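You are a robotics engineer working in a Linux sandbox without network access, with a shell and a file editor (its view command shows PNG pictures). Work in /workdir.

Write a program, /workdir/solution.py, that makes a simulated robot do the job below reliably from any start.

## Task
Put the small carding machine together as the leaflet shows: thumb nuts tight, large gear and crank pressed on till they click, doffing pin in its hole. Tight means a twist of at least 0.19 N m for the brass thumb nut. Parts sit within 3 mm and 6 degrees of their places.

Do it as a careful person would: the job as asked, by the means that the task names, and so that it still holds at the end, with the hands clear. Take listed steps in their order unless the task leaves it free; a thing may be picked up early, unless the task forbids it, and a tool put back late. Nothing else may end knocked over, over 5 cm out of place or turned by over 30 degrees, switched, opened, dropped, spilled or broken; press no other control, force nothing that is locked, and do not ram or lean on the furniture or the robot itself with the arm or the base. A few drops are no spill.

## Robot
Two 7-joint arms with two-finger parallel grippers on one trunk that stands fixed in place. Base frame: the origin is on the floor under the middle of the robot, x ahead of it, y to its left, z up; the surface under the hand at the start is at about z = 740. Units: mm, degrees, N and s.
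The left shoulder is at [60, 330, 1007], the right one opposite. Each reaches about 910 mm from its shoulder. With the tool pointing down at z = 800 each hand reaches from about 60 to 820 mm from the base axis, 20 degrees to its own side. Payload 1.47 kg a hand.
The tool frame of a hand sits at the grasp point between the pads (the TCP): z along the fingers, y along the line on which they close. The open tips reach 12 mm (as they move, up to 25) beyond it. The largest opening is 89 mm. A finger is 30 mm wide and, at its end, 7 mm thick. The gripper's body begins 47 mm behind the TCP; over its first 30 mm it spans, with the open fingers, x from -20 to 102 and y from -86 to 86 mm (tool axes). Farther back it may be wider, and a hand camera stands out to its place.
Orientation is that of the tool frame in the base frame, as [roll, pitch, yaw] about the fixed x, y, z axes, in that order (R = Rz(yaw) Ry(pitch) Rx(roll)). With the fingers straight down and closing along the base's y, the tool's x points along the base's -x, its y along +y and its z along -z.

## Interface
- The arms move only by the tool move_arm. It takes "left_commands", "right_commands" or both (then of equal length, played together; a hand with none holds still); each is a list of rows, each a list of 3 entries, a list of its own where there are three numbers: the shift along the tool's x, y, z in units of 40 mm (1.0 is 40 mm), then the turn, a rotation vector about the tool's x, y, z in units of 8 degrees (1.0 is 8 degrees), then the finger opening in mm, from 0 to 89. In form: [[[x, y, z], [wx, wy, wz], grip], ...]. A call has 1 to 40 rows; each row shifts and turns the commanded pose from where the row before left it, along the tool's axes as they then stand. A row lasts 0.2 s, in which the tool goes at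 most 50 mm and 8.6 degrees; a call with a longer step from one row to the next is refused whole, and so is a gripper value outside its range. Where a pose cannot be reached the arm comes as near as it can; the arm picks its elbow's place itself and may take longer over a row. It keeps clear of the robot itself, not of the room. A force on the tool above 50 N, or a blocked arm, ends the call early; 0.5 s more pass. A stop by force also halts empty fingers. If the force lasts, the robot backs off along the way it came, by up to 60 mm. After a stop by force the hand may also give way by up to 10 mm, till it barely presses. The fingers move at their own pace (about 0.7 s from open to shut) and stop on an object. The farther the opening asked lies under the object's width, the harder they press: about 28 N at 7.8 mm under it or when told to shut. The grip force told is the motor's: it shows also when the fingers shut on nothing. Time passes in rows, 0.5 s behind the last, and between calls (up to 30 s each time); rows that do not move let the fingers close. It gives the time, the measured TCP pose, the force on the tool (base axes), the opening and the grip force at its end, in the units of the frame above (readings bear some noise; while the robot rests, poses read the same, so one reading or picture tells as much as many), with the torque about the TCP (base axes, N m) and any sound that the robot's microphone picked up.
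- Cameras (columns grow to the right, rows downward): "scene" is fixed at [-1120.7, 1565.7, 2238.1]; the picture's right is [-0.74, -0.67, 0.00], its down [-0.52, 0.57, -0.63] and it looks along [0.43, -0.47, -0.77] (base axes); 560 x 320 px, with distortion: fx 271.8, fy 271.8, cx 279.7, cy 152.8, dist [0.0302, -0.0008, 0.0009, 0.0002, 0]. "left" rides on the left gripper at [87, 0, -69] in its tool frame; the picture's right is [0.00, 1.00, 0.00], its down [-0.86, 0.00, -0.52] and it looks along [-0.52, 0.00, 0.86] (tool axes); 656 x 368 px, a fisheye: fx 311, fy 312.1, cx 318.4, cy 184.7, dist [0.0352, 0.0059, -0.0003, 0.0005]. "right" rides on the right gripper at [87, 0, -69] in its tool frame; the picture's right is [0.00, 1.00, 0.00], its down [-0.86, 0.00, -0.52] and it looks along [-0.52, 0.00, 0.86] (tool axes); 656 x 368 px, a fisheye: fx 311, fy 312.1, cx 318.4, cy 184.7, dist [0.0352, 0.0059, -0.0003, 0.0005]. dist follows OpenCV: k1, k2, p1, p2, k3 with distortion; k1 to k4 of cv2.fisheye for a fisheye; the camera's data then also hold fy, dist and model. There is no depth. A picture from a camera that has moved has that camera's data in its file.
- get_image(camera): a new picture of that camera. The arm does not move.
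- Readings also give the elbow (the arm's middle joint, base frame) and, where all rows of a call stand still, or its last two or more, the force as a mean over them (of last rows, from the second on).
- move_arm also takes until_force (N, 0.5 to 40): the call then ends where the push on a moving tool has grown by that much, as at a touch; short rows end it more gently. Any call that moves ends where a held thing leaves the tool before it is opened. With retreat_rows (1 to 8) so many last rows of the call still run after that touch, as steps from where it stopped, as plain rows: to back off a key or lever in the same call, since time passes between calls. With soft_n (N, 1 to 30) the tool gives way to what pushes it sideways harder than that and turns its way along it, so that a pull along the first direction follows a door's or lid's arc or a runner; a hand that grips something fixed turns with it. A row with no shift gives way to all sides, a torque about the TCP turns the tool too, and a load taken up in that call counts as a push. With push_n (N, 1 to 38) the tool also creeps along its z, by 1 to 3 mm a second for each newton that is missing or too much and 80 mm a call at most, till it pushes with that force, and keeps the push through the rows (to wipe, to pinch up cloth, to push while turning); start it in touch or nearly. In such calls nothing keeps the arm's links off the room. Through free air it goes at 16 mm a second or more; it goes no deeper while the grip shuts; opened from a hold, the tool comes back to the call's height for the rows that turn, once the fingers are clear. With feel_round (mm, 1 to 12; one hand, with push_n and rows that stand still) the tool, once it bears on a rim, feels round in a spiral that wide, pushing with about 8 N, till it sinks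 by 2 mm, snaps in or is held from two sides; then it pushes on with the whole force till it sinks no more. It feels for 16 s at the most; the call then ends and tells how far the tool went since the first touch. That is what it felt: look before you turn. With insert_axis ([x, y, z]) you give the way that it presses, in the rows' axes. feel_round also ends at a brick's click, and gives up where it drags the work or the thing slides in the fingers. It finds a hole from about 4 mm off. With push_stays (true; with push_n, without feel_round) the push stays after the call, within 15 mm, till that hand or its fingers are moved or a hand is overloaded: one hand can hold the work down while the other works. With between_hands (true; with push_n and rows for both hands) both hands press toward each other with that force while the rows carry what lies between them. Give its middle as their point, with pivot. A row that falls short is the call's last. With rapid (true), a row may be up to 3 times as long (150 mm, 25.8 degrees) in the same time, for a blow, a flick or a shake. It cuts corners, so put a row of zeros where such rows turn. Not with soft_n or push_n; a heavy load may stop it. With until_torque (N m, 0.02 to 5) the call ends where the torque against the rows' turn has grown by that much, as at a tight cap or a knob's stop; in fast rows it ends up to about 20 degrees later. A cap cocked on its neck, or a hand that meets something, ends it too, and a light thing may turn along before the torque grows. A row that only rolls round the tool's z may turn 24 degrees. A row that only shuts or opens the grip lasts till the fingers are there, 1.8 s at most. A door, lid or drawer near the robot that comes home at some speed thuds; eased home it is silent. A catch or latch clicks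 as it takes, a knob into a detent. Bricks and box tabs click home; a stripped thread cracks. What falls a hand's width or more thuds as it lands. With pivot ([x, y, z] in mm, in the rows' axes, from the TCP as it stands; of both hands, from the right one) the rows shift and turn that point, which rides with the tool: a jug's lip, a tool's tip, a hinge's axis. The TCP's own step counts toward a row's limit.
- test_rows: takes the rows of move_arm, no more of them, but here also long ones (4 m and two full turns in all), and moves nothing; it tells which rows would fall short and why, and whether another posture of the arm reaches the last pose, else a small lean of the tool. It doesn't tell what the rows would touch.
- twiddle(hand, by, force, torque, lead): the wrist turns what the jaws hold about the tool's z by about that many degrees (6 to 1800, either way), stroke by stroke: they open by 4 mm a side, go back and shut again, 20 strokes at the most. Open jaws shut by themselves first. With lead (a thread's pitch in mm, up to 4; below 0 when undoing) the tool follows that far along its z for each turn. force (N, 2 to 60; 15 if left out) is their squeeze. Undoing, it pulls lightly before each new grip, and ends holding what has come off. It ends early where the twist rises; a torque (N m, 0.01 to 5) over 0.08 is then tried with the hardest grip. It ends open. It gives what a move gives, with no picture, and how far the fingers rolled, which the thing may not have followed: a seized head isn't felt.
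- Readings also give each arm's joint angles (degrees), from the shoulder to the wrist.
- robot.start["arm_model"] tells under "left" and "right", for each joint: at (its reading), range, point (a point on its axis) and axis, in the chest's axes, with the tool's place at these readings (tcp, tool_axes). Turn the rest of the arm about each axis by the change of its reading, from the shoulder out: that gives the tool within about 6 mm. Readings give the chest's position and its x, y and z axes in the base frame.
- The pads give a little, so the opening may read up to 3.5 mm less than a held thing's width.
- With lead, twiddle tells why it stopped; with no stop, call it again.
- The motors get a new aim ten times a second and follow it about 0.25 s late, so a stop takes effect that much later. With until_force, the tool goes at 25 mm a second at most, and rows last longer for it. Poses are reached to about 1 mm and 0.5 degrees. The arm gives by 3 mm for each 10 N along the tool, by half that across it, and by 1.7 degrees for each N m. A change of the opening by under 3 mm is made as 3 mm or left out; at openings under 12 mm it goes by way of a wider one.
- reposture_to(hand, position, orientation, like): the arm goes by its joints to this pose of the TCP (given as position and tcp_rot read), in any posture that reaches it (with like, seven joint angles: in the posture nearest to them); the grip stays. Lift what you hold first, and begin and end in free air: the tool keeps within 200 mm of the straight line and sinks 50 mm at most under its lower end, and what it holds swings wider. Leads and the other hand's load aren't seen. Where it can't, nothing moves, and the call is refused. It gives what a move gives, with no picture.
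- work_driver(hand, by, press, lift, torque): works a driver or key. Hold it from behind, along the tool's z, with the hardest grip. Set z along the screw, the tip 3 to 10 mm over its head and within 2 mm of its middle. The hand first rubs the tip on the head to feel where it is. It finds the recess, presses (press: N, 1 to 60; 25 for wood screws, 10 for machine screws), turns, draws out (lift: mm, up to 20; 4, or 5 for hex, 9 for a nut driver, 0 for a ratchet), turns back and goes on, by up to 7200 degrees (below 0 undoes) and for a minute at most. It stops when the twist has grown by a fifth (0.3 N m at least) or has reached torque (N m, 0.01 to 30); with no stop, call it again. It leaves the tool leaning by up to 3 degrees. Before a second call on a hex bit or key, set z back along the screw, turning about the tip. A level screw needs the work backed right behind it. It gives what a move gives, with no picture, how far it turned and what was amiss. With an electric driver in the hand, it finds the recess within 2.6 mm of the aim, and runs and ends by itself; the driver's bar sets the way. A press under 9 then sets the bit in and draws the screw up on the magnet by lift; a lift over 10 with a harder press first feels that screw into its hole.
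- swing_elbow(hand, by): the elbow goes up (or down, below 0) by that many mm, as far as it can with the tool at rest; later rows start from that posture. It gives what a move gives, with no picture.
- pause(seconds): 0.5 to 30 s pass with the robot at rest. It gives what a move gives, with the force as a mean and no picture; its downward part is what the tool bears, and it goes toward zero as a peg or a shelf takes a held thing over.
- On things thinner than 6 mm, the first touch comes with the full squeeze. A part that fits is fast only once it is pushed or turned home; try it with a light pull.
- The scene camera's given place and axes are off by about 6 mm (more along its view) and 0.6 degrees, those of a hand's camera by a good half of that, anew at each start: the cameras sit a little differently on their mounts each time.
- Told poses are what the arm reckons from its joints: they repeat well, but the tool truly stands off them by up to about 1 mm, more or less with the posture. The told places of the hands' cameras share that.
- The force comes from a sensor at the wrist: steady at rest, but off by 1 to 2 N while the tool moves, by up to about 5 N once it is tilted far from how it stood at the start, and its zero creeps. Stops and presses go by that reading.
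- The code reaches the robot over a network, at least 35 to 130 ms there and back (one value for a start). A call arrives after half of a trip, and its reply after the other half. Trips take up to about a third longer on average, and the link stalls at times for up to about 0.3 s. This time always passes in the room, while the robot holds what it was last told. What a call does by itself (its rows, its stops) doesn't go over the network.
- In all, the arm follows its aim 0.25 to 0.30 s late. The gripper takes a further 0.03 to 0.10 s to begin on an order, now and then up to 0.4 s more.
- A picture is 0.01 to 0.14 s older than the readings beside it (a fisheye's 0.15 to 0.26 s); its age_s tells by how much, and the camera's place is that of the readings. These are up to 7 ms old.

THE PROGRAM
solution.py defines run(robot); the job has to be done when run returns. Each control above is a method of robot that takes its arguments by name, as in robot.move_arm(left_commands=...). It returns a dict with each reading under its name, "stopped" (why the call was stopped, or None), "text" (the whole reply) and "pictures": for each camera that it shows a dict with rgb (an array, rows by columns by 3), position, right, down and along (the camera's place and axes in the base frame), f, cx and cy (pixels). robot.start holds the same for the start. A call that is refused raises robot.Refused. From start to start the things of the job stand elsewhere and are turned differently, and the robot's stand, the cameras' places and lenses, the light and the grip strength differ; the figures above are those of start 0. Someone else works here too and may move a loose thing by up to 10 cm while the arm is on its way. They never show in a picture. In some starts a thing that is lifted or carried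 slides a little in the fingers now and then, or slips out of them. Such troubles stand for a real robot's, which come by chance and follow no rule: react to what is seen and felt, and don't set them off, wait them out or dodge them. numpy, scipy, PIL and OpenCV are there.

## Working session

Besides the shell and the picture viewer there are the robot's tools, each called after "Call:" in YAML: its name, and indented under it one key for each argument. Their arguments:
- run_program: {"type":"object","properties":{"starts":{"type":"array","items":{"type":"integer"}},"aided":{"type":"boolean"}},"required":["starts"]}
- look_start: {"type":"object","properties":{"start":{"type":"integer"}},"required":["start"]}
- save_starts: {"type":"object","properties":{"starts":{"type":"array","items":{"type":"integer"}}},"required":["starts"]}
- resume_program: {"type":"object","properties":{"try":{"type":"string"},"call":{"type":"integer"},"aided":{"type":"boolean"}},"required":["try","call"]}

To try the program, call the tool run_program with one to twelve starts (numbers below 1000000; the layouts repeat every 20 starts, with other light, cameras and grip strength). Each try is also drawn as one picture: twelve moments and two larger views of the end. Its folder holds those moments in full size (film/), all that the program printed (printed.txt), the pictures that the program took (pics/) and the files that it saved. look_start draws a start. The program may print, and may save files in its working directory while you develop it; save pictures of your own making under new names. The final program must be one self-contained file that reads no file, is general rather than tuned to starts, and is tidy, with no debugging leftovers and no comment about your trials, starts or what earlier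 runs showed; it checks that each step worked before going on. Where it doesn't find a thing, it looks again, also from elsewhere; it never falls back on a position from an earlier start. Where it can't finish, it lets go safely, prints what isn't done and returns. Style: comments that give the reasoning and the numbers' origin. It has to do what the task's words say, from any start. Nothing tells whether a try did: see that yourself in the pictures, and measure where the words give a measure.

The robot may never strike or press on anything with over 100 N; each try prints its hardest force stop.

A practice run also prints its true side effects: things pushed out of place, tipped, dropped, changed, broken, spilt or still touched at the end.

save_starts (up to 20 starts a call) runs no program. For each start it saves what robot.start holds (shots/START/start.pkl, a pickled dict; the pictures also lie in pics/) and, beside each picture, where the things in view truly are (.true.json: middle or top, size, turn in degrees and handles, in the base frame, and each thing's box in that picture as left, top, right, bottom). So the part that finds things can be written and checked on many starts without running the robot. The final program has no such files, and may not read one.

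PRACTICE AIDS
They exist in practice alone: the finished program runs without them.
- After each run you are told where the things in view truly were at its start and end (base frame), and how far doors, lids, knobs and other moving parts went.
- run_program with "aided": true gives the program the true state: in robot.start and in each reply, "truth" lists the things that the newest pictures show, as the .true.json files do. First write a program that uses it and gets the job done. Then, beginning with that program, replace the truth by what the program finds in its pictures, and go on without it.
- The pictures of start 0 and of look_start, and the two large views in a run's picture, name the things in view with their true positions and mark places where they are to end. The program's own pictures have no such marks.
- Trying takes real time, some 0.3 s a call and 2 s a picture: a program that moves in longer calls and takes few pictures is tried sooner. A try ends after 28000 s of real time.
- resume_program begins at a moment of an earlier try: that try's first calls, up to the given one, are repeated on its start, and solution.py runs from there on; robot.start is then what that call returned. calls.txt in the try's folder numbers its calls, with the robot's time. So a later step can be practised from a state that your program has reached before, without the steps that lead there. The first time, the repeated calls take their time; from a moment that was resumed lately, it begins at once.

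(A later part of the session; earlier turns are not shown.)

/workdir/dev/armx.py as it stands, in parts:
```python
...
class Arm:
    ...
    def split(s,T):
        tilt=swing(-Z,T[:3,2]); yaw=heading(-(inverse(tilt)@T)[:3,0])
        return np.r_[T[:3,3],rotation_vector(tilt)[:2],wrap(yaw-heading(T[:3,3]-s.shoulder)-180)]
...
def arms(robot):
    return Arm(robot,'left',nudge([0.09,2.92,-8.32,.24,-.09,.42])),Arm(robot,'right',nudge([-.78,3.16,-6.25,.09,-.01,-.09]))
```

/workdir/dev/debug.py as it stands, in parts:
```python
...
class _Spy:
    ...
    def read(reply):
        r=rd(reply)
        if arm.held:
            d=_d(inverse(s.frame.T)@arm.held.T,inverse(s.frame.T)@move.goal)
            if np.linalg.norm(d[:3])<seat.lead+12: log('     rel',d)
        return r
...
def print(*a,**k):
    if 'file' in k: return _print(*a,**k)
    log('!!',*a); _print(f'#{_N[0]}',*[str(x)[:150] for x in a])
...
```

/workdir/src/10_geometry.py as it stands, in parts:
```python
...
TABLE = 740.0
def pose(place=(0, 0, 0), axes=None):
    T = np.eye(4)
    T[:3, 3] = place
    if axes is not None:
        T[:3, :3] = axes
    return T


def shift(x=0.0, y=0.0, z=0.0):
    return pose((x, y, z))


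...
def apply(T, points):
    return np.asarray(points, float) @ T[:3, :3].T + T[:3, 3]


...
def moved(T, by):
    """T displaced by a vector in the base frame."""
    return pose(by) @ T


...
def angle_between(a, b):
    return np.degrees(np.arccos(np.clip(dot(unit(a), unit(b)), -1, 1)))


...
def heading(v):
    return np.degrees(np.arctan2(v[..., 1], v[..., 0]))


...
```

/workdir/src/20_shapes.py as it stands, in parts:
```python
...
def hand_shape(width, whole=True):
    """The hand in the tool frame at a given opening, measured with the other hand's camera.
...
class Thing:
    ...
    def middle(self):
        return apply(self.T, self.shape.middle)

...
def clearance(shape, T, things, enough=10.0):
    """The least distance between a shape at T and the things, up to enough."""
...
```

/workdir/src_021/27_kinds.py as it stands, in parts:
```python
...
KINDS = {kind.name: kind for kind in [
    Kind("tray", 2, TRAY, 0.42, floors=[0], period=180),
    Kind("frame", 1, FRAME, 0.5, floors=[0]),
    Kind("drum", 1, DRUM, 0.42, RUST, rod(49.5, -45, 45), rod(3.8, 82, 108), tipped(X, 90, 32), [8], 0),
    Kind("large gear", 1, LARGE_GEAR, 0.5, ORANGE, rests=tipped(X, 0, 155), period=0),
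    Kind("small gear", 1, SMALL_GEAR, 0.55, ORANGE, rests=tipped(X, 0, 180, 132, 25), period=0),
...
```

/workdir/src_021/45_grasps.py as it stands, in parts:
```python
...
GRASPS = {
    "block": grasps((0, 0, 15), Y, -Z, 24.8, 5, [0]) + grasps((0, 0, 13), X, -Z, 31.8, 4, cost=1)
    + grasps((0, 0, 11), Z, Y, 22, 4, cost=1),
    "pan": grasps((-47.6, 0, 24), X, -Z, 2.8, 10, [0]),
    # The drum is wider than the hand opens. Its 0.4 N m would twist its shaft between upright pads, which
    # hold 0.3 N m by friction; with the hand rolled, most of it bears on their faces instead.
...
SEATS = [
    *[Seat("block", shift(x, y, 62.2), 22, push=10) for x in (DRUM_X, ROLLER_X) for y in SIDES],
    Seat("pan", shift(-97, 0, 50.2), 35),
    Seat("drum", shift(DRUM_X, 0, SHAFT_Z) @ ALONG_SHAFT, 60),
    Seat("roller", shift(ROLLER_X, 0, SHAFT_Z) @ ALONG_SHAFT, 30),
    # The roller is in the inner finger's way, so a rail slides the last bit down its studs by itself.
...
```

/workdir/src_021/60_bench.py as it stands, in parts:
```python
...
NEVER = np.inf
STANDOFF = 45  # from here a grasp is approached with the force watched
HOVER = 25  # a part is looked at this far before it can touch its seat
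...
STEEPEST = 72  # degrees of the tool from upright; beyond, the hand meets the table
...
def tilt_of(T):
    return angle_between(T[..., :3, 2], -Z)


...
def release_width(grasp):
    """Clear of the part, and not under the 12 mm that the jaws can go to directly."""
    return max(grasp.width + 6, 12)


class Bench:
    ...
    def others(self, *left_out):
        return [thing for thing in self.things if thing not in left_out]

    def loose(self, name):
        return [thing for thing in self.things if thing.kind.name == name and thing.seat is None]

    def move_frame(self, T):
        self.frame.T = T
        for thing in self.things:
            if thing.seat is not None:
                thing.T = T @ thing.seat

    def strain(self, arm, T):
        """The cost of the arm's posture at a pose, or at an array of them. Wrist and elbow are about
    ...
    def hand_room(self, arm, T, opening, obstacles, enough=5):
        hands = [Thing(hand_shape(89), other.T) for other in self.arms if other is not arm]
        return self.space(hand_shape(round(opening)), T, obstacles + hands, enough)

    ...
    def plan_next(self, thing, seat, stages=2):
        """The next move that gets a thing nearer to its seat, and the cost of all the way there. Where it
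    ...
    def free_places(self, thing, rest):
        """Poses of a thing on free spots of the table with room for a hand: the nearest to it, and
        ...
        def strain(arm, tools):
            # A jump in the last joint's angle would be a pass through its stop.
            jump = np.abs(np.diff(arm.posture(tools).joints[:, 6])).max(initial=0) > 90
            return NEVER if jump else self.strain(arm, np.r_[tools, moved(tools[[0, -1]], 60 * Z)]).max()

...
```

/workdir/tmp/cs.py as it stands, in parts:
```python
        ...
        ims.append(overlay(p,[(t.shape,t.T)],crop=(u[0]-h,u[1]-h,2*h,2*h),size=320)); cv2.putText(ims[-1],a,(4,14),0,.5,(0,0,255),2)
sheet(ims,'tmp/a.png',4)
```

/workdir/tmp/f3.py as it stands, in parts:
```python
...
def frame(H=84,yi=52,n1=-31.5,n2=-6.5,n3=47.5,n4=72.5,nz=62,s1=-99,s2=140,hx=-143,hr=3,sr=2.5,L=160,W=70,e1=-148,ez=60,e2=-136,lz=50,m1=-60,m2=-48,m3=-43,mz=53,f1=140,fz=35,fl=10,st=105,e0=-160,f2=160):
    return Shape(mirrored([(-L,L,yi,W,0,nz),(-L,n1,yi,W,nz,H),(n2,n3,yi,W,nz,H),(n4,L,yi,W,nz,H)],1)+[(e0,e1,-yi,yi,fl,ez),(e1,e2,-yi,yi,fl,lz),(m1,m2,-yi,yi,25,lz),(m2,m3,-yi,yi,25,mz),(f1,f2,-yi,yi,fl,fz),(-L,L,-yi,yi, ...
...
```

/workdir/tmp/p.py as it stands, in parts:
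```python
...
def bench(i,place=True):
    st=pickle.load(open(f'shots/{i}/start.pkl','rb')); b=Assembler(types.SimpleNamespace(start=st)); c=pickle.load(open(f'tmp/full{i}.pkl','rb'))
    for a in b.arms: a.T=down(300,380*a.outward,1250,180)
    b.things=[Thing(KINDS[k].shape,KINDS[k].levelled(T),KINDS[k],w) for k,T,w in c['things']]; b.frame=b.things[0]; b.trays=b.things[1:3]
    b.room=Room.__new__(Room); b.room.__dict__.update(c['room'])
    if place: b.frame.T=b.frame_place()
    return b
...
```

```bash
cd /workdir && cat > tmp/q.py <<'E'
import sys; A=sys.argv[1:]; sys.argv=sys.argv[:1]
exec(open('tmp/p.py').read().split("if __name__")[0])
for a in A:
    i,name=a.split(':'); i=int(i); b=bench(i)
    print(i,'frame',b.frame.T[:2,3].round(),round(heading(b.frame.T[:3,0])),'room',b.room.low.round(),b.room.high.round())
    for seat in SEATS:
        if seat.name==name: break
        t=b.loose(seat.name)[0]; t.seat=seat.T; b.move_frame(b.frame.T)
    for seat in [s for s in SEATS if s.name==name]:
        F=b.frame.T; goals=[F@pose(seat.way*seat.stop)@seat.T@tw for tw in KINDS[name].twins]
        H=np.array([g.T for g in GRASPS[name] if g.final]); puts=np.array(goals)[:,None]@H
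        print(' seat',goals[0][:3,3].round(),[float(np.maximum(b.strain(arm,puts),b.strain(arm,moved(puts,Z*(seat.lead-seat.stop+HOVER)))).min().round(1)) for arm in b.arms])
    for t in b.loose(name):
        G=[g for g in GRASPS[name] if tilt_of(t.T@g.T)<STEEPEST]; P=t.T@np.array([g.T for g in G]); o=b.others(t)
        s=np.maximum(b.strain(b.arms[0],P),b.strain(b.arms[0],P@shift(0,0,-STANDOFF)))
        ok=[]
        for g,T,c in zip(G,P,s):
            if c<NEVER:
                for op in (g.width+6,):
                    own=clearance(hand_shape(round(op)),T,[t],1); r=min(b.hand_room(b.arms[0],T@shift(0,0,-k),op,o) for k in (0,20,45))
                    ok.append((round(r,1),round(own,1),round(c,1),round(g.cost,1),round(tilt_of(T)),g.final))
        ok.sort(reverse=True)
        print('  ',t.middle.round(),'tilt',round(angle_between(t.T[2,:3],t.kind.rests[0][2,:3])),'axis',t.T[:3,2].round(2),'n',len(G),(s<NEVER).sum(),'free',sum(r[0]>.5 and r[1]>.5 for r in ok),[tuple(map(float,r)) for r in ok if r[1]>.5][:3])
E
OMP_NUM_THREADS=1 python3 tmp/q.py 9:nut 12:nut 11:rail > tmp/o1 2>&1 & OMP_NUM_THREADS=1 python3 tmp/q.py 13:nut 16:nut 10:block > tmp/o2 2>&1; wait; cat tmp/o1 tmp/o2
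```

```text
9 frame [580. -40.] -5 room [ 380. -720.] [1145.  530.]
 seat [476. -92. 842.] [0.2, 0.0]
 seat [725.   9. 842.] [inf, inf]
 seat [487.  29. 842.] [0.0, 0.0]
 seat [ 714. -113.  842.] [inf, 1.1]
   [443. 317. 755.] tilt 0 axis [ 0. -0.  1.] n 648 462 free 223 [(5.0, 1.0, 4.4, 5.8, 60.0, 0.0), (5.0, 1.0, 3.6, 4.8, 45.0, 0.0), (5.0, 1.0, 3.1, 5.8, 60.0, 0.0)]
   [501. 173. 755.] tilt 0 axis [-0. -0.  1.] n 648 536 free 189 [(5.0, 1.0, 5.2, 3.8, 30.0, 0.0), (5.0, 1.0, 3.6, 3.8, 30.0, 0.0), (5.0, 1.0, 3.3, 2.8, 15.0, 0.0)]
   [443. 217. 755.] tilt 0 axis [-0. -0.  1.] n 648 534 free 268 [(5.0, 1.0, 6.8, 4.8, 45.0, 0.0), (5.0, 1.0, 3.6, 4.8, 45.0, 0.0), (5.0, 1.0, 3.2, 3.8, 30.0, 0.0)]
   [399. 266. 751.] tilt 44 axis [-0.59 -0.36  0.72] n 660 489 free 7 [(1.8, 1.0, 0.8, 4.8, 19.0, 0.0), (1.7, 1.0, 1.8, 4.8, 12.0, 0.0), (1.7, 1.0, 0.0, 4.8, 12.0, 0.0)]
12 frame [580. -40.] -5 room [ 380. -720.] [1145.  535.]
 seat [476. -92. 842.] [0.2, 0.0]
 seat [725.   9. 842.] [inf, inf]
 seat [487.  29. 842.] [0.0, 0.0]
 seat [ 714. -113.  842.] [inf, 1.1]
   [398.  93. 752.] tilt 49 axis [-0.68 -0.32  0.66] n 654 557 free 36 [(5.0, 1.0, 3.2, 2.8, 64.0, 0.0), (5.0, 1.0, 2.6, 1.8, 49.0, 1.0), (4.0, 1.0, 1.7, 2.8, 34.0, 0.0)]
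   [444. 267. 755.] tilt 0 axis [-0.  0.  1.] n 648 498 free 268 [(5.0, 1.0, 6.3, 4.8, 45.0, 0.0), (5.0, 1.0, 5.8, 4.8, 45.0, 0.0), (5.0, 1.0, 4.5, 4.8, 45.0, 0.0)]
   [432. 358. 753.] tilt 48 axis [-0.23  0.7   0.67] n 630 293 free 38 [(4.0, 1.0, 1.4, 5.8, 13.0, 0.0), (4.0, 1.0, 0.0, 5.8, 13.0, 0.0), (3.9, 1.0, 0.4, 4.8, 18.0, 0.0)]
   [443. 217. 755.] tilt 0 axis [-0.  0.  1.] n 648 534 free 269 [(5.0, 1.0, 6.7, 4.8, 45.0, 0.0), (5.0, 1.0, 5.3, 4.8, 45.0, 0.0), (5.0, 1.0, 4.8, 4.8, 45.0, 0.0)]
11 frame [485.  60.] 0 room [ 275. -575.] [1095.  685.]
 seat [506.  -1. 835.] [0.0, 0.0]
 seat [506. 121. 835.] [0.0, 2.0]
   [511. 425. 759.] tilt 1 axis [ 0.   -0.01  1.  ] n 66 39 free 28 [(5.0, 1.0, 3.1, 1.0, 15.0, 0.0), (5.0, 1.0, 0.0, 2.2, 1.0, 0.0), (5.0, 1.0, 0.0, 2.2, 1.0, 0.0)]
   [510. 498. 758.] tilt 23 axis [-0.    0.4   0.92] n 76 60 free 11 [(5.0, 1.0, 3.2, 2.0, 35.0, 0.0), (5.0, 1.0, 2.5, 3.2, 5.0, 0.0), (5.0, 1.0, 2.4, 2.5, 5.0, 0.0)]
13 frame [510.  10.] 0 room [ 330. -670.] [1140.  580.]
 seat [411. -51. 842.] [0.0, 0.0]
 seat [650.  71. 842.] [0.0, inf]
 seat [411.  71. 842.] [0.0, 0.0]
 seat [650. -51. 842.] [1.7, 0.0]
   [460. 406. 751.] tilt 25 axis [0.05 0.42 0.91] n 690 435 free 49 [(5.0, 1.0, 0.8, 4.8, 20.0, 0.0), (5.0, 1.0, 0.0, 4.8, 20.0, 0.0), (5.0, 1.0, 0.0, 3.8, 6.0, 0.0)]
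   [394. 317. 755.] tilt 0 axis [-0.  0.  1.] n 648 464 free 263 [(5.0, 1.0, 6.0, 4.8, 45.0, 0.0), (5.0, 1.0, 5.5, 4.8, 45.0, 0.0), (5.0, 1.0, 4.6, 4.8, 45.0, 0.0)]
   [385. 242. 755.] tilt 0 axis [-0. -0.  1.] n 648 494 free 160 [(5.0, 1.0, 5.7, 4.8, 45.0, 0.0), (5.0, 1.0, 4.3, 4.8, 45.0, 0.0), (5.0, 1.0, 3.7, 3.8, 30.0, 0.0)]
   [337. 135. 753.] tilt 90 axis [-1.   -0.09 -0.  ] n 462 370 free 19 [(5.0, 1.0, 4.7, 4.8, 45.0, 0.0), (5.0, 1.0, 2.8, 5.8, 30.0, 0.0), (5.0, 1.0, 1.2, 5.8, 30.0, 0.0)]
16 frame [560. -20.] 0 room [ 380. -725.] [1145.  530.]
 seat [461. -81. 842.] [0.0, 0.0]
 seat [700.  41. 842.] [1.7, inf]
 seat [461.  41. 842.] [0.0, 0.0]
 seat [700. -81. 842.] [inf, 0.9]
   [460. 343. 755.] tilt 0 axis [-0.  0.  1.] n 648 452 free 187 [(5.0, 1.0, 2.4, 4.8, 45.0, 0.0), (5.0, 1.0, 1.8, 3.8, 30.0, 0.0), (5.0, 1.0, 1.0, 2.8, 15.0, 0.0)]
   [457. 179. 754.] tilt 0 axis [-0. -0.  1.] n 648 531 free 215 [(5.0, 1.0, 3.3, 2.8, 15.0, 0.0), (5.0, 1.0, 3.0, 1.8, 0.0, 1.0), (5.0, 1.0, 3.0, 0.0, 0.0, 1.0)]
   [456. 229. 754.] tilt 0 axis [-0. -0.  1.] n 648 527 free 266 [(5.0, 1.0, 3.3, 0.0, 0.0, 1.0), (5.0, 1.0, 3.2, 3.8, 30.0, 0.0), (5.0, 1.0, 3.2, 3.8, 30.0, 0.0)]
   [399. 272. 752.] tilt 90 axis [-1.   -0.06 -0.  ] n 462 323 free 26 [(5.0, 1.0, 0.4, 5.8, 0.0, 0.0), (5.0, 1.0, 0.3, 4.0, 0.0, 0.0), (5.0, 1.0, 0.0, 5.8, 30.0, 0.0)]
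10 frame [495.  70.] 0 room [ 275. -575.] [1095.  680.]
 seat [555.   9. 802.] [0.0, 0.0]
 seat [555. 131. 802.] [0.0, 2.9]
 seat [476.   9. 802.] [0.0, 0.0]
 seat [476. 131. 802.] [0.0, 2.6]
   [452. 370. 757.] tilt 0 axis [-0.  0.  1.] n 108 69 free 20 [(5.0, 1.0, 2.5, 4.8, 45.0, 0.0), (5.0, 1.0, 2.0, 3.8, 30.0, 0.0), (5.0, 1.0, 1.2, 1.0, 15.0, 0.0)]
   [351. 265. 754.] tilt 0 axis [0. 0. 1.] n 108 68 free 24 [(5.0, 1.0, 2.5, 3.8, 30.0, 0.0), (5.0, 1.0, 2.4, 3.8, 30.0, 0.0), (5.0, 1.0, 2.0, 2.8, 15.0, 0.0)]
   [397. 370. 756.] tilt 0 axis [0. 0. 1.] n 108 69 free 37 [(5.0, 1.0, 2.7, 4.8, 45.0, 0.0), (5.0, 1.0, 2.2, 3.8, 30.0, 0.0), (5.0, 1.0, 1.4, 2.8, 15.0, 0.0)]
   [406. 309. 757.] tilt 7 axis [0.05 0.1  0.99] n 114 75 free 6 [(5.0, 1.0, 0.2, 2.8, 7.0, 0.0), (5.0, 1.0, 0.1, 1.0, 7.0, 0.0), (5.0, 1.0, 0.0, 2.8, 7.0, 0.0)]
```

```bash
cd /workdir && cat src/25_parts.py src/40_room.py src/35_search.py; sed -n 1,180p src/20_shapes.py
```

```text
# ----------------------------------------------------------------------------
# The kit, measured from pictures. The frame's x runs from the pan's end to the
# drum's, the gears go on its -y side, and its z starts at the table. Round
# parts have their axis along z; the others have their origin under their middle.
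# ----------------------------------------------------------------------------

WALL_Y, WALL_TOP, ROLLER_X, DRUM_X, SHAFT_Z = 61.0, 84.3, -19.0, 60.0, 78.0
STUDS_X, STUD_TOP, PIN_X, RAIL_TOP = (-99.0, 140.0), 105.3, -143.0, 96.3

FRAME = Shape(
    mirrored([(-159.7, 159.7, 52, 69.8, 0, 62.2), (-159.7, -31.5, 52, 69.8, 62.2, WALL_TOP),
              (-6.4, 47.4, 52, 69.8, 62.2, WALL_TOP), (72.5, 159.7, 52, 69.8, 62.2, WALL_TOP)], 1)
    + [(-159.7, -147, -52, 52, 8.6, 60.3), (-147, -135, -52, 52, 8.6, 50.2), (-60, -47, -52, 52, 25, 50.2),
       (-47, -43, -52, 52, 25, 53.3), (138, 158, -52, 52, 8.6, 35.3), (-159.7, 159.7, -52, 52, 6, 8.6)],
    [(x, y, 2.5, WALL_TOP, STUD_TOP) for x in STUDS_X for y in (-WALL_Y, WALL_Y)],
    [(PIN_X, WALL_Y, 2.8, WALL_TOP)], step=6)
TRAY = Shape([(-170, 170, -130, 130, 0, 6)] + mirrored([(166, 170, -130, 130, 6, 12.5)], 0)
             + mirrored([(-170, 170, 126, 130, 6, 12.5)], 1), step=10)
RACK = Shape([(-12, 12, -51, 51, 0, 24.4)], step=4)
BLOCK = Shape([(-11.8, 11.8, -12.4, 12.4, 0, 9.3)] + mirrored(mirrored(
    [(6, 11.8, 0, 12.4, 9.3, 22), (11.8, 15.8, 9.5, 12.4, 0, 22)], 1), 0), step=2)
PAN = Shape([(-49, 49, -50.8, 50.8, 0, 2.8), (-49, -46.2, -50.8, 50.8, 2.8, 42)]
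            + mirrored([(-46.2, 30, 49, 50.8, 2.8, 14.2)], 1), step=4)
ROLLER = Shape(rods=[(0, 0, 18, -45, 45), (0, 0, 4.4, -79, 75), (0, 0, 3.8, 75, 93)], step=3)
DRUM = Shape(rods=[(0, 0, 49.5, -45, 45), (0, 0, 4.4, -79, 75), (0, 0, 3.8, 75, 108)], step=4)
RAIL = Shape([(-131, 131, -8.8, 8.8, 0, 12)], holes=[
    (s * x, 0, r, z) for s in (-1, 1) for x, r in ((119.5, 3.5), (39.5, 4.2)) for z in (0, 12)], step=4)
NUT = Shape(rods=[(0, 0, 13, 7.2, 17.2), (0, 0, 12, 17.2, 18.2), (0, 0, 7.2, 0, 7.2)],
            holes=[(0, 0, 3.6, 0), (0, 0, 3.6, 18.2)], step=2)
SMALL_GEAR = Shape(rods=[(0, 0, 19.4, 0, 8), (0, 0, 10.6, 8, 17.8)], holes=[(0, 0, 4, 0), (0, 0, 4, 17.8)], step=2)
LARGE_GEAR = Shape(rods=[(0, 0, 60.4, 0, 8), (0, 0, 12.7, 8, 27.7)], holes=[(0, 0, 4, 0), (0, 0, 4, 27.7)], step=3)
CRANK = Shape([(0, 60, -7.1, 7.1, 0, 6)], [(0, 0, 11.8, 0, 15.8), (52, 0, 8, 10, 55)],
              [(0, 0, 4, 0), (0, 0, 4, 15.8)], step=2)
POST = Shape(rods=[(0, 0, 6.9, 10.5, 60), (0, 0, 3.4, 0, 70)], step=2)
BRUSH = Shape([(-11, 11, -74, 74, 13, 26), (-7, 7, -45, 45, 0, 13)],
              holes=[(0, y, 4.5, z) for y in (-WALL_Y, WALL_Y) for z in (13, 26)], step=3)
PIN = Shape(rods=[(0, 0, 2.5, 0, 58), (0, 0, 6.7, 58, 80), (0, 0, 8.3, 80, 118)], step=2.5)


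# ----------------------------------------------------------------------------
# The room: the table, the walls or shelves beside it, and the leaflet at its back.
# ----------------------------------------------------------------------------

class Room:
    LEAFLET_LEAN, LEAFLET_TOP = 0.4, TABLE + 285  # to be safe: it leans back by 0.58 and is 265 high

    def __init__(self, pictures, things):
        grid = plan_grid((150, -950), (1150, 950), 5, TABLE)
        bare = cv2.morphologyEx(np.uint8(bare_table(pictures, grid) > 0.5), cv2.MORPH_OPEN, np.ones((4, 4)))
        _, labels, stats, _ = cv2.connectedComponentsWithStats(bare)
        bare = (bare > 0) & (stats[labels, cv2.CC_STAT_AREA] > 600)
        self.low, self.high = grid[bare].min(0)[:2], grid[bare].max(0)[:2]

        # The leaflet is the largest patch that is neither bare nor near the trays or the frame.
        points = grid.reshape(-1, 3)
        unknown = ~bare.ravel() & (self.inset(points) > 10)
        for thing in things:
            unknown &= thing.shape.distance(apply(inverse(thing.T), points)) > 15
        unknown = cv2.morphologyEx(np.uint8(unknown).reshape(bare.shape), cv2.MORPH_OPEN, np.ones((9, 9)))
        count, labels, stats, _ = cv2.connectedComponentsWithStats(unknown)
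        leaflet = labels == 1 + np.argmax(stats[1:, cv2.CC_STAT_AREA]) if count > 1 else unknown > 0
        # Its foot, as an x for each y, widened by 20 mm to either side.
        self.ys = grid[0, :, 1]
        self.foot = cv2.erode(np.float32(np.where(leaflet, grid[..., 0], 2000).min(0)), np.ones((9, 1))).ravel()

    def inset(self, points):
        """How far within the table's edges points lie."""
        return np.minimum(points[..., :2] - self.low, self.high - points[..., :2]).min(-1)

    def before_leaflet(self, points):
        foot = np.interp(points[..., 1], self.ys, self.foot) + self.LEAFLET_LEAN * (points[..., 2] - TABLE)
        return np.maximum(foot - points[..., 0], points[..., 2] - self.LEAFLET_TOP)

    def space(self, points):
        """How far points keep from the leaflet and from the walls, which may stand right at the table's sides."""
        y = points[..., 1]
        return np.minimum(np.minimum(y - self.low[1], self.high[1] - y), self.before_leaflet(points))
# ----------------------------------------------------------------------------
# Searching for things: their paint in a plan view gives guesses, their edges decide.
# ----------------------------------------------------------------------------

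def bare_table(pictures, grid):
    """From 0 to 1, whether some picture shows the table's green at each point of the grid."""
    return np.minimum(sum(p.shows_of(grid) * p.sample(p.project(grid), p.looks_like(GREEN)) for p in pictures), 1)


def stencil(shape, T, cell, blur):
    """Weights for a plan view, about the shape's middle: plus on its outline from above, minus on a
    band round it that starts beyond the view's blur."""
    half = int((shape.radius + 2 * blur + 6) / cell) + 1
    grid = plan_grid((-half * cell,) * 2, ((half + 0.5) * cell,) * 2, cell, -500) + apply(T, shape.middle)
    covered = shape.hides(apply(inverse(T), grid.reshape(-1, 3)), apply(inverse(T), 1e6 * Z)).reshape(grid.shape[:2])
    away = cv2.distanceTransform(np.uint8(~covered), cv2.DIST_L2, 3) * cell
    band = (away > blur) & (away < 2 * blur + 2 + cell)
    return np.float32(covered / covered.sum() - band / band.sum())


def guesses(kind, rest, pictures, low, high, others):
    """Likely poses of a thing that lies in this way between the corners low and high, the best first."""
    cell = np.clip(kind.painted.radius / 25, 2, 5)
    weights = stencil(kind.painted, rest, cell, 3 if kind.paint else 12)
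    heights = apply(rest, kind.painted.skin)[:, 2]
    around = (kind.period or 1) if abs(rest[2, 2]) > 0.99 else 360
    found = []
    for floor in TABLE + np.array(kind.floors):
        if kind.paint:  # upper faces are lit and show the paint best
            grid = plan_grid(low, high, cell, floor + 0.75 * heights.max() + 0.25 * heights.min())
            view = np.float32(plan_view(pictures, kind.paint, grid, others))
            for other in others:
                view[other.shape.distance(apply(inverse(other.T), grid.reshape(-1, 3))).reshape(view.shape) < 2] = 0
        else:
            grid = plan_grid(low, high, cell, floor)
            view = np.float32(1 - bare_table(pictures, grid))
        # Steps of yaw that move the thing's ends by 8 mm leave less than the edge fit can make up.
        for yaw in np.linspace(0, around, int(np.radians(around) * kind.shape.radius / 8) + 1, endpoint=False):
            spin = cv2.getRotationMatrix2D((len(weights) // 2,) * 2, yaw, 1)
            score = cv2.filter2D(view, -1, cv2.warpAffine(weights, spin, weights.shape), borderType=cv2.BORDER_REPLICATE)
            peaks = (score == cv2.dilate(score, np.ones((9, 9)))) & (score > max(0.02, 0.2 * score.max()))
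            found += [(value, x, y, floor, yaw) for value, (x, y, _) in zip(score[peaks], grid[peaks])]
    centred = moved(rest, -apply(rest, kind.painted.middle) * (1, 1, 0))
    return (standing(*guess[1:]) @ centred for guess in sorted(found, reverse=True))


def best_views(pictures, point, others, count):
    """The pictures that show a point from nearest."""
    seeing = [p for p in pictures if p.inside(p.project(point), 15) and p.shows(point[None], others)[0]]
    return sorted(seeing, key=lambda p: np.linalg.norm(p.eye - point))[:count]


def paint_share(kind, T, pictures, others=()):
    """How much of what the thing would show of its painted part has that paint."""
    found = [np.zeros(1)]
    for picture in pictures:
        points = apply(T, kind.painted.skin[::1 + len(kind.painted.skin) // 300])
        points = points[picture.shows(points, [Thing(kind.shape, T), *others])]
        if len(points):
            found.append(picture.sample(picture.project(points)[None], picture.looks_like(kind.paint))[0])
    return np.concatenate(found).mean()


def worth(kind, T, pictures, others):
    """How well the pictures bear out this pose, by its edges and its paint."""
    edges = agreement(kind.shape, T, pictures, others)
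    if kind.telling:
        edges = 0.7 * edges + 0.3 * agreement(kind.telling, T, pictures, [*others, Thing(kind.painted, T)])
    return edges * (0.5 + 0.5 * paint_share(kind, T, pictures, others)) if kind.paint else edges


def settle(kind, T, pictures, others):
    """Fit a thing from a rough guess: paint tells least along a thing's length, and a turn may
    move its ends by some 6 mm. Trays and the frame stand flat on the table."""
    size = kind.shape.high - kind.shape.low
    turns = np.minimum(np.degrees(12 / np.sqrt(size @ size - size ** 2)), 15)
    slack = np.r_[3 + 0.06 * size, turns] if kind.paint else np.r_[5, 5, 0, 0, 0, turns[2]]
    return fit(kind.shape, T, pictures, slack, T @ pose(kind.shape.middle), others)


def candidates(kind, rest, pictures, low, high, others):
    """Things fitted from the best guesses, each with its worth."""
    tried = []
    for T in guesses(kind, rest, pictures, low, high, others):
        if not any(np.less(kind.deviation(T, U), (10, np.degrees(13 / kind.shape.radius))).all() for U in tried):
            tried.append(T)
            views = best_views(pictures, apply(T, kind.shape.middle), (), 4 if kind.paint else 6)
            T = settle(kind, T, views, others)
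            # What one picture alone shows may be any other thing at another depth.
            yield Thing(kind.shape, T, kind, worth(kind, T, views, others) * min(1, 0.3 + 0.35 * len(views)))


def overlaps(thing, other):
    return (clearance(thing.shape, thing.T, [other], 0) < -3
            or np.mean(other.shape.distance(apply(inverse(other.T) @ thing.T, thing.shape.skin[::5])) < 1) > 0.45)


def search(kind, count, pictures, low, high, others, known=()):
    """So many things of a kind, as far as there are any between the corners low and high: those
    that the pictures bear out best and that lie neither in each other nor in the others. The known
    ones compete too."""
    def preference(thing):
        # A plain underside matches the outline as well as the top does, so it has to win clearly.
        return thing.worth * (1.15 if angle_between(thing.T[2, :3], kind.rests[0][2, :3]) < 60 else 1)

    pool, found = list(known), list(known)
    for rest in kind.rests:
        for tries, new in enumerate(itertools.islice(candidates(kind, rest, pictures, low, high, others), 28 + 4 * count)):
            if not any(overlaps(new, other) for other in others):
                pool.append(new)
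            found = []
            for thing in sorted(pool, key=preference, reverse=True):
                if len(found) < count and all(np.linalg.norm((thing.middle - other.middle)[:2]) > 12
                                              and not overlaps(thing, other) for other in found):
                    found.append(thing)
            if tries > 2 + count and len(found) == count and all(thing.worth > kind.sure for thing in found):
                return found
    return found
# ----------------------------------------------------------------------------
# Shapes: unions of boxes and of rods along z. They give the edges that are
# matched in pictures, tell what hides what, and keep the hands off things.
# ----------------------------------------------------------------------------

class Shape:
    def __init__(self, boxes=(), rods=(), holes=(), lines=(), step=2.5):
        """boxes: (x0, x1, y0, y1, z0, z1); rods: (x, y, radius, z0, z1); holes: (x, y, radius, z) of
        their mouths; lines: bare edges, as boxes with one length; step: between the points on edges."""
        self.boxes = np.sort(np.array(boxes, float).reshape(-1, 3, 2), axis=2)
        self.rods = np.array(rods, float).reshape(-1, 5)
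        self.holes = np.array(holes, float).reshape(-1, 4)
        self.lines = np.sort(np.array(lines, float).reshape(-1, 3, 2), axis=2)
        self.step = step
        around = [[(x - r, x + r), (y - r, y + r), (z0, z1)] for x, y, r, z0, z1 in self.rods]
        self.bounds = np.concatenate([self.boxes, self.lines, np.array(around).reshape(-1, 3, 2)])
        self.low, self.high = self.bounds[..., 0].min(0), self.bounds[..., 1].max(0)
        self.middle = (self.low + self.high) / 2
        self.radius = np.linalg.norm(self.high - self.low) / 2
        self.corners = np.array([c for bound in self.bounds for c in itertools.product(*bound)])

    def _along(self, a, b):
        n = max(2, int(np.linalg.norm(np.subtract(b, a)) / self.step + 0.37))
        return np.asarray(a, float) + (np.arange(n)[:, None] + 0.5) / n * np.subtract(b, a)

    def _ring(self, x, y, r, z):
        n = max(12, int(2 * np.pi * r / self.step))
        t = np.arange(n) * 2 * np.pi / n
        out = np.stack([np.cos(t), np.sin(t), 0 * t], 1)
        return out * r + (x, y, z), out

    def edges(self):
        found = []

        def add_if_creased(points, u, v):
            # At a crease, one or three of the four quadrants round the edge are solid.
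            solid = sum(self.distance(points + 0.2 * (i * u + j * v)) < 0 for i in (-1, 1) for j in (-1, 1))
            found.append(np.hstack([points, np.cross(u, v) + 0 * points])[solid % 2 == 1])

        for box in self.boxes:
            for k in range(3):
                u, v = (k + 1) % 3, (k + 2) % 3
                for at_u, at_v in itertools.product(box[u], box[v]):
                    ends = np.zeros((2, 3))
                    ends[:, k], ends[:, u], ends[:, v] = box[k], at_u, at_v
                    add_if_creased(self._along(*ends), np.eye(3)[u], np.eye(3)[v])
        for x, y, r, z0, z1 in self.rods:
            for z in (z0, z1):
                add_if_creased(*self._ring(x, y, r, z), Z)
        for hole in self.holes:
            points, out = self._ring(*hole)
            found.append(np.hstack([points, np.cross(Z, out)]))
        for a, b in self.lines.transpose(0, 2, 1):
            points = self._along(a, b)
            found.append(np.hstack([points, unit(b - a) + 0 * points]))
        return np.concatenate(found)

    def skin(self):
        """Points all over the surface, some 4 mm apart."""
        def spread(a, b):
            return np.linspace(a, b, int((b - a) / 4 + 0.37) + 2)
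        points = [np.stack(np.meshgrid(*[spread(*side) for side in box]), -1).reshape(-1, 3) for box in self.boxes]
        for x, y, r, z0, z1 in self.rods:
            for z in spread(z0, z1):
                for radius in (spread(0, r) if z in (z0, z1) else [r]):
                    t = np.linspace(0, 2 * np.pi, int(radius * np.pi / 2) + 7)[1:]
                    points.append(np.stack([x + radius * np.cos(t), y + radius * np.sin(t), z + 0 * t], 1))
        points = np.concatenate(points)
        return points[self.distance(points) > -0.1]

    def distance(self, points):
        """Distance of points from the surface; below zero inside."""
        p = np.ascontiguousarray(np.transpose(points))
        beyond = [np.maximum(box[:, :1] - p, p - box[:, 1:]) for box in self.boxes]
        beyond += [np.array([np.hypot(p[0] - x, p[1] - y) - r, np.maximum(z0 - p[2], p[2] - z1)])
                   for x, y, r, z0, z1 in self.rods]
        return np.min([np.sqrt((np.maximum(d, 0) ** 2).sum(0)) + np.minimum(d.max(0), 0) for d in beyond], 0)

    def hides(self, points, eye, grow=-0.15):
        """Which points lie behind this shape (grown by so much), as seen from eye."""
        hidden = np.zeros(len(points), bool)
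        p = np.ascontiguousarray(points.T)
        d = eye[:, None] - p
        d[np.abs(d) < 1e-9] = 1e-9
        for box in self.boxes:
            a, b = (box[:, :1] - grow - p) / d, (box[:, 1:] + grow - p) / d
            hidden |= np.maximum(np.minimum(a, b).max(0), 0) < np.minimum(np.maximum(a, b).min(0), 1)
        flat = d[0] ** 2 + d[1] ** 2
        for x, y, r, z0, z1 in self.rods:
            u, v = p[0] - x, p[1] - y
            mid = -(u * d[0] + v * d[1]) / flat
            half = np.sqrt(np.maximum(mid ** 2 - (u ** 2 + v ** 2 - (r + grow) ** 2) / flat, 0))
            a, b = (z0 - grow - p[2]) / d[2], (z1 + grow - p[2]) / d[2]
            hidden |= (np.maximum(np.maximum(np.minimum(a, b), mid - half), 0)
                       < np.minimum(np.minimum(np.maximum(a, b), mid + half), 1))
        return hidden

    def outline(self, eye):
        """Rows of (point, direction) along all edges and all rods' sides, as seen from eye."""
        found = [self.edges]
        for x, y, r, z0, z1 in self.rods:
            far = np.hypot(eye[0] - x, eye[1] - y)
            if far > 1.5 * r:
                toward = np.array([eye[0] - x, eye[1] - y, 0]) / far
                for side in (-1, 1):
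                    out = toward * r / far + side * np.cross(Z, toward) * np.sqrt(1 - (r / far) ** 2)
                    points = self._along((x, y, z0), (x, y, z1)) + r * out
                    found.append(np.hstack([points, Z + 0 * points]))
        return np.concatenate(found)


def mirrored(boxes, axis):
    """The boxes and their mirror images along one axis."""
    sign = np.ones(6)
    sign[2 * axis:2 * axis + 2] = -1
    return [*boxes, *(np.array(box) * sign for box in boxes)]


def finger_tip(width):
    """How far the tips reach beyond the TCP. They swing on links 55 mm long, which gives the
    12 mm at the full opening and the 25 mm at most that the robot's data name."""
    return np.sqrt(55 ** 2 - (width / 2 - 9) ** 2) - 30


@functools.lru_cache(maxsize=None)
def hand_shape(width, whole=True):
    """The hand in the tool frame at a given opening, measured with the other hand's camera.
    Unless whole, only what its own camera can see: fingers, links (as steps) and palm."""
    tip, inner = finger_tip(width), width / 2
    finger = [(-15, 15, inner, inner + 7, tip - 44, tip), (-10, 10, inner, inner + 14, tip - 44, tip - 8),
              (-16, 16, inner, inner + 16, -50, tip - 42)]
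    joint, knuckle = np.array([inner + 16, tip - 42]), np.array([55 + 0.36 * width, -35 - 0.38 * width])
    for k in (1, 2, 3):
        out, back = joint + (knuckle - joint) * (k / 3, (k - 0.8) / 3)
        finger.append((-12, 12, inner, out, -80, back))
    body = [(-22, 22, -52, 52, -80, -47)]
    if whole:
        body += [(-37, 37, -52, 52, -160, -70), (72, 112, -18, 18, -105, -66), (37, 90, -8, 8, -135, -90),
                 (-60, -30, -20, 20, -130, -78), (-50, 50, -50, 50, -290, -160)]
    return Shape(mirrored(finger, 1) + body)


# The wide open fingers' outline as their own camera sees it, in the tool frame. Its points are set
# close, so that it outweighs the far things in a calibration.
FINGERS = Shape(lines=mirrored([(15.3, 15.3, 52.2, 52.2, -4, 8), (15.3, 15.3, 47.4, 51.2, 9.9, 9.9),
                                (-12, 12, 44.9, 44.9, 10.5, 10.5), (-14.9, -14.9, 44.9, 44.9, -14, 7)], 1), step=0.15)


class Thing:
    def __init__(self, shape, T, kind=None, worth=0.0):
        self.shape, self.T, self.kind = shape, T, kind
        self.worth = worth  # how well the pictures bore it out
        self.seat = None  # its pose in the frame, once it is built in
        self.fast = False  # whether it is tightened or clicked home, as far as it needs that

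    @property
    def middle(self):
        return apply(self.T, self.shape.middle)

    @property
    def top(self):
        return apply(self.T, self.shape.skin)[:, 2].max()


def clearance(shape, T, things, enough=10.0):
    """The least distance between a shape at T and the things, up to enough."""
    least, back = enough, inverse(T)
    for thing in things:
        if shape.distance(apply(back, [thing.middle]))[0] < thing.shape.radius + least:
            points = apply(back @ thing.T, thing.shape.skin).T.copy()
            for bounds in np.stack([shape.low, shape.high], 1)[None], shape.bounds:
                low, high = bounds[..., :1] - max(least, 0), bounds[..., 1:] + max(least, 0)
                points = points[:, ((points > low) & (points < high)).all(1).any(0)]
            if points.size:
                least = min(least, shape.distance(points.T).min())
    return least
```

```bash
cd /workdir && cat > tmp/q2.py <<'E'
import sys; A=sys.argv[1:]; sys.argv=sys.argv[:1]
exec(open('tmp/p.py').read().split("if __name__")[0])
ims=[]
for a in A:
    i,name=a.split(':'); i=int(i); b=bench(i)
    for seat in SEATS:
        if seat.name==name: break
        t=b.loose(seat.name)[0]; t.seat=seat.T; b.move_frame(b.frame.T)
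    t=max(b.loose(name),key=lambda t:angle_between(t.T[2,:3],t.kind.rests[0][2,:3]))
    G=b.free_places(t,t.kind.rests[0])
    im=np.full((480,700,3),255,np.uint8)
    def px(p): return np.int32(np.c_[(750-p[:,1])/2.2,(1150-p[:,0])/2.2])
    def dots(P,c):
        for u,v in px(P): cv2.circle(im,(int(u),int(v)),1,c,-1)
    cv2.rectangle(im,*[tuple(map(int,q)) for q in px(np.array([b.room.low,b.room.high]))],(0,150,0),1)
    dots(np.c_[b.room.foot,b.room.ys],(0,0,255))
    for o in b.things:
        P=apply(o.T,o.shape.skin); dots(P[P[:,2]>TABLE+8][::3],(160,160,160) if o.kind.name=='tray' else (0,0,0) if o is not t else (0,0,255))
    for T in G: dots(apply(T,t.shape.corners),(255,0,0))
    for arm in b.arms: cv2.circle(im,tuple(map(int,px(arm.shoulder[None])[0])),int(705/2.2),(200,100,0),1)
    cv2.putText(im,a,(4,14),0,.5,(0,0,255),2); ims.append(im); print(a,len(G))
cv2.imwrite('tmp/a.png',np.vstack([np.hstack(ims[k:k+2]) for k in range(0,len(ims),2)]))
E
python3 tmp/q2.py 9:nut 12:nut 10:block 11:rail
```

```text
9:nut 96
12:nut 96
10:block 96
11:rail 19
```

View /workdir/tmp/a.png

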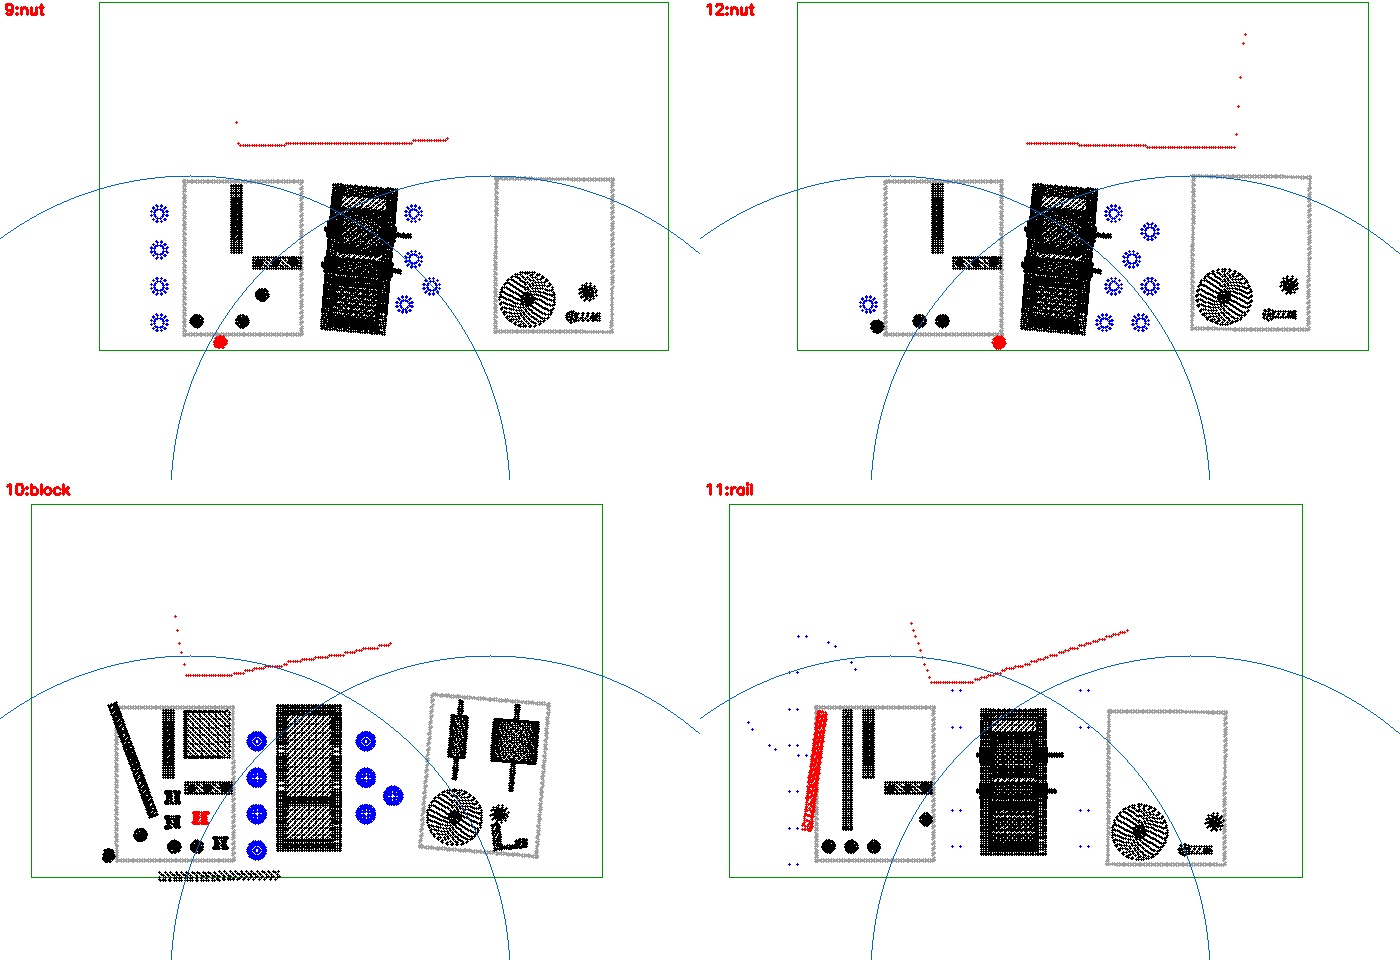

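```bash
cd /workdir && cat > tmp/q3.py <<'E'
import sys; A=sys.argv[1:]; sys.argv=sys.argv[:1]
exec(open('tmp/p.py').read().split("if __name__")[0])
for a in A:
    i,name=a.split(':'); i=int(i); b=bench(i)
    t=max(b.loose(name),key=lambda t:angle_between(t.T[2,:3],t.kind.rests[0][2,:3]))
    last=[s for s in SEATS if s.name==name][-1]
    for seat in SEATS:
        if seat is last: break
        u=[x for x in b.loose(seat.name) if x is not t][0]; u.seat=seat.T; b.move_frame(b.frame.T)
    P=b.plan
    def plan(*a):
        m,c=P(*a); print('  plan',a[-1],len(a[1]),a[0].T[:3,3].round(),round(c,1),m and (m.arm.side,m.goal[:3,3].round(),round(heading(m.goal[:3,0])))); return m,c
    b.plan=plan; print(a); b.plan_next(t,last)
    o=b.others(t)
    for g in GRASPS[name]:
        if g.final and g.cost<.1:
            T=t.T@g.T; print('   ',round(tilt_of(T)),b.strain(b.arms[0],T),[(x.kind.name,round(c,1)) for x in o+[t] for c in [clearance(hand_shape(round(g.width+6)),T,[x],5)] if c<5])
E
python3 tmp/q3.py 10:block 11:rail
```

```text
10:block
  plan True 2 [406. 308. 746.] inf None
  plan False 96 [406. 308. 746.] 1.3 ('left', array([415., 185., 740.]), 0)
  plan True 2 [415. 185. 740.] inf None
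  plan False 84 [406. 308. 746.] 1.3 ('left', array([575., 185., 740.]), 0)
  plan True 2 [575. 185. 740.] inf None
  plan False 72 [406. 308. 746.] 1.3 ('left', array([495., -55., 740.]), 0)
  plan True 2 [495. -55. 740.] inf None
  plan False 60 [406. 308. 746.] 1.3 ('left', array([415., -55., 740.]), 0)
  plan True 2 [415. -55. 740.] inf None
  plan False 48 [406. 308. 746.] 1.3 ('left', array([575., -55., 740.]), 0)
  plan True 2 [575. -55. 740.] inf None
  plan False 36 [406. 308. 746.] 1.9 ('left', array([335., 185., 740.]), 0)
  plan True 2 [335. 185. 740.] inf None
  plan False 96 [406. 308. 746.] inf None
  plan False 96 [406. 308. 746.] inf None
  plan False 96 [406. 308. 746.] inf None
    7 0.07532898275766797 [('post', np.float64(-4.0)), ('post', np.float64(2.5)), ('block', np.float64(3.1))]
    7 0.07532898275766797 [('post', np.float64(-4.0)), ('post', np.float64(2.5)), ('block', np.float64(3.1))]
11:rail
  plan True 4 [510. 495. 753.] inf None
  plan False 19 [510. 495. 753.] inf None
  plan False 19 [510. 495. 753.] inf None
    23 0.0 [('rail', np.float64(3.2))]
    23 1.358104936768936 [('rail', np.float64(3.2))]
    23 0.0 [('rail', np.float64(3.2))]
    23 1.1272016300816632 [('rail', np.float64(3.2))]
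```

```bash
cd /workdir && cat >> tmp/q3.py <<'E'
    F=b.frame.T; seat=last
    for tw in KINDS[name].twins:
      for g in GRASPS[name]:
        if g.final and g.cost<.1:
            T=F@pose(seat.way*seat.stop)@seat.T@tw@g.T
            if tilt_of(T)<50: print('  put',round(heading(T[:3,0])),b.strain(b.arms[0],T),b.strain(b.arms[0],moved(T,Z*(seat.lead+HOVER))),b.hand_room(b.arms[0],T,release_width(g),o),[(x.kind.name,round(c,1)) for x in o for c in [clearance(hand_shape(round(g.width+6)),T,[x],5)] if c<5])
E
python3 tmp/q3.py 10:block 11:rail | grep put
```

```text
  put 180 2.721758074744801 2.721758074744801 5 []
  put 0 0.0 0.0 5 []
  put 0 0.0 0.0 5 []
  put 180 2.721758074744801 2.721758074744801 5 []
  put 180 2.6731168430378105 2.6731168430378105 5 []
  put 0 0.0 0.0 5 []
  put 180 2.8069424813871096 2.8069424813871096 -6.086956521739133 [('drum', np.float64(-6.1))]
  put 0 0.0 0.0 -6.086956521739147 [('drum', np.float64(-6.1))]
  put 0 0.0 0.0 -6.0869565217391255 [('drum', np.float64(-6.1))]
  put 180 2.8069424813871096 2.8069424813871096 -6.086956521739133 [('drum', np.float64(-6.1))]
  put 0 0.0 0.0 5 []
  put 180 2.6731168430378105 2.6731168430378105 5 []
```

```bash
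cd /workdir && for d in runs/01[7-9]* runs/02*; do echo "$d: $(grep -c '^fetched' $d/log.txt) fetches; $(grep '^!!' $d/log.txt | cut -c21-70 | tr '\n' '|' | cut -c1-420)"; done; grep -h -B1 -A1 'left the tool\|left the fingers\|leaves the' runs/02*/log.txt | grep STOP | cut -c1-60,200-420 | head -20
```

```text
runs/017_start20: 0 fetches; 
runs/017_start21: 0 fetches; 
runs/017_start22: 0 fetches; 
runs/017_start23: 0 fetches; 
runs/017_start24: 0 fetches; 
runs/017_start25: 0 fetches; 
runs/017_start26: 0 fetches; 
runs/017_start27: 0 fetches; 
runs/017_start28: 0 fetches; 
runs/017_start29: 0 fetches; 
runs/018_start30: 0 fetches; 
runs/018_start31: 0 fetches; 
runs/018_start32: 0 fetches; 
runs/018_start33: 0 fetches; 
runs/018_start34: 0 fetches; 
runs/018_start35: 0 fetches; 
runs/018_start36: 0 fetches; 
runs/018_start37: 0 fetches; 
runs/018_start38: 0 fetches; 
runs/018_start39: 0 fetches; 
runs/019_start45: 0 fetches; 
runs/019_start48: 0 fetches; 
runs/020_start60: 6 fetches; he right arm did not get through: stopped in row 1|he drum is gone.|o drum was found.|o drum was found.|o drum was found.|o drum was found.|o drum was found.|o drum was found.| no drum was found|
runs/020_start63: 0 fetches; he right arm did not get through: out of reach.|he right arm did not get through: out of reach.|he frame caught on something.|he frame was not found.|he frame was not found.|o way was found to turn the frame.|o way was found to turn the frame.|o way was found to turn the frame.| no way was found to turn the frame|
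runs/020_start69: 1 fetches; o way for the left arm.|o way for the left arm.|o way for the left arm.|o way for the left arm.|o way for the left arm.|o way for the left arm.|o way for the left arm.| no way for the left arm|
runs/020_start74: 8 fetches; he left arm did not get through: stopped in row 9 |he drum has shifted in the fingers.| the right arm did not get through: stopped in row|
runs/021_start80: 16 fetches; he block is not where it was.|he drum has shifted in the fingers.|he right arm did not get through: out of reach.|o way was found to grip the large gear.|o way was found to grip the large gear.|5 no way was found to grip the large gear|
runs/021_start83: 7 fetches; he pan is not where it was.|he right arm did not get through: stopped in row 1|o way was found to grip the roller.|o way was found to grip the roller.| no way was found to grip the roller|
runs/021_start94: 17 fetches; he left arm did not get through: stopped in row 6 |he left arm did not get through: stopped in row 4 |he right arm did not get through: out of reach.|o way was found to grip the large gear.|o way was found to grip the large gear.|5 no way was found to grip the large gear|
runs/022_start80: 0 fetches; 
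runs/023_start80: 7 fetches; he right arm did not get through: stopped in row 1||
  #197 t401 r move_ right_c=16 [534.0,-30.9,917.0] [140.0,0.tool; the commanded pose is now the measured one
  #95 t222 r move_ right_c=20 until_f=15 [462.7,-32.7,825.9]eft the tool; the commanded pose is now the measured one
  #153 t302 l move_ left_co=9 [463.0,111.8,885.3] [180.0,0.2tool; the commanded pose is now the measured one
  #291 t554 r move_ right_c=12 [491.8,-411.8,845.0] [140.3,2ool; the commanded pose is now the measured one
!! STOPPED at step 6 the right arm did not get through: stop
  #255 t480 r move_ right_c=22 [438.0,-40.9,917.1] [-165.0,0e tool; the commanded pose is now the measured one
  #252 t498 l move_ left_co=6 [486.1,419.9,818.4] [179.9,0.0; the commanded pose is now the measured one
  #276 t539 l move_ left_co=19 [484.5,420.2,931.1] [179.5,-0l; the commanded pose is now the measured one
  #521 t1563 l move_ left_co=15 until_f=3 [469.9,148.4,829.2
  #522 t1566 r move_ right_c=19 [444.7,-156.2,849.0] [-118.0he tool; the commanded pose is now the measured one
```

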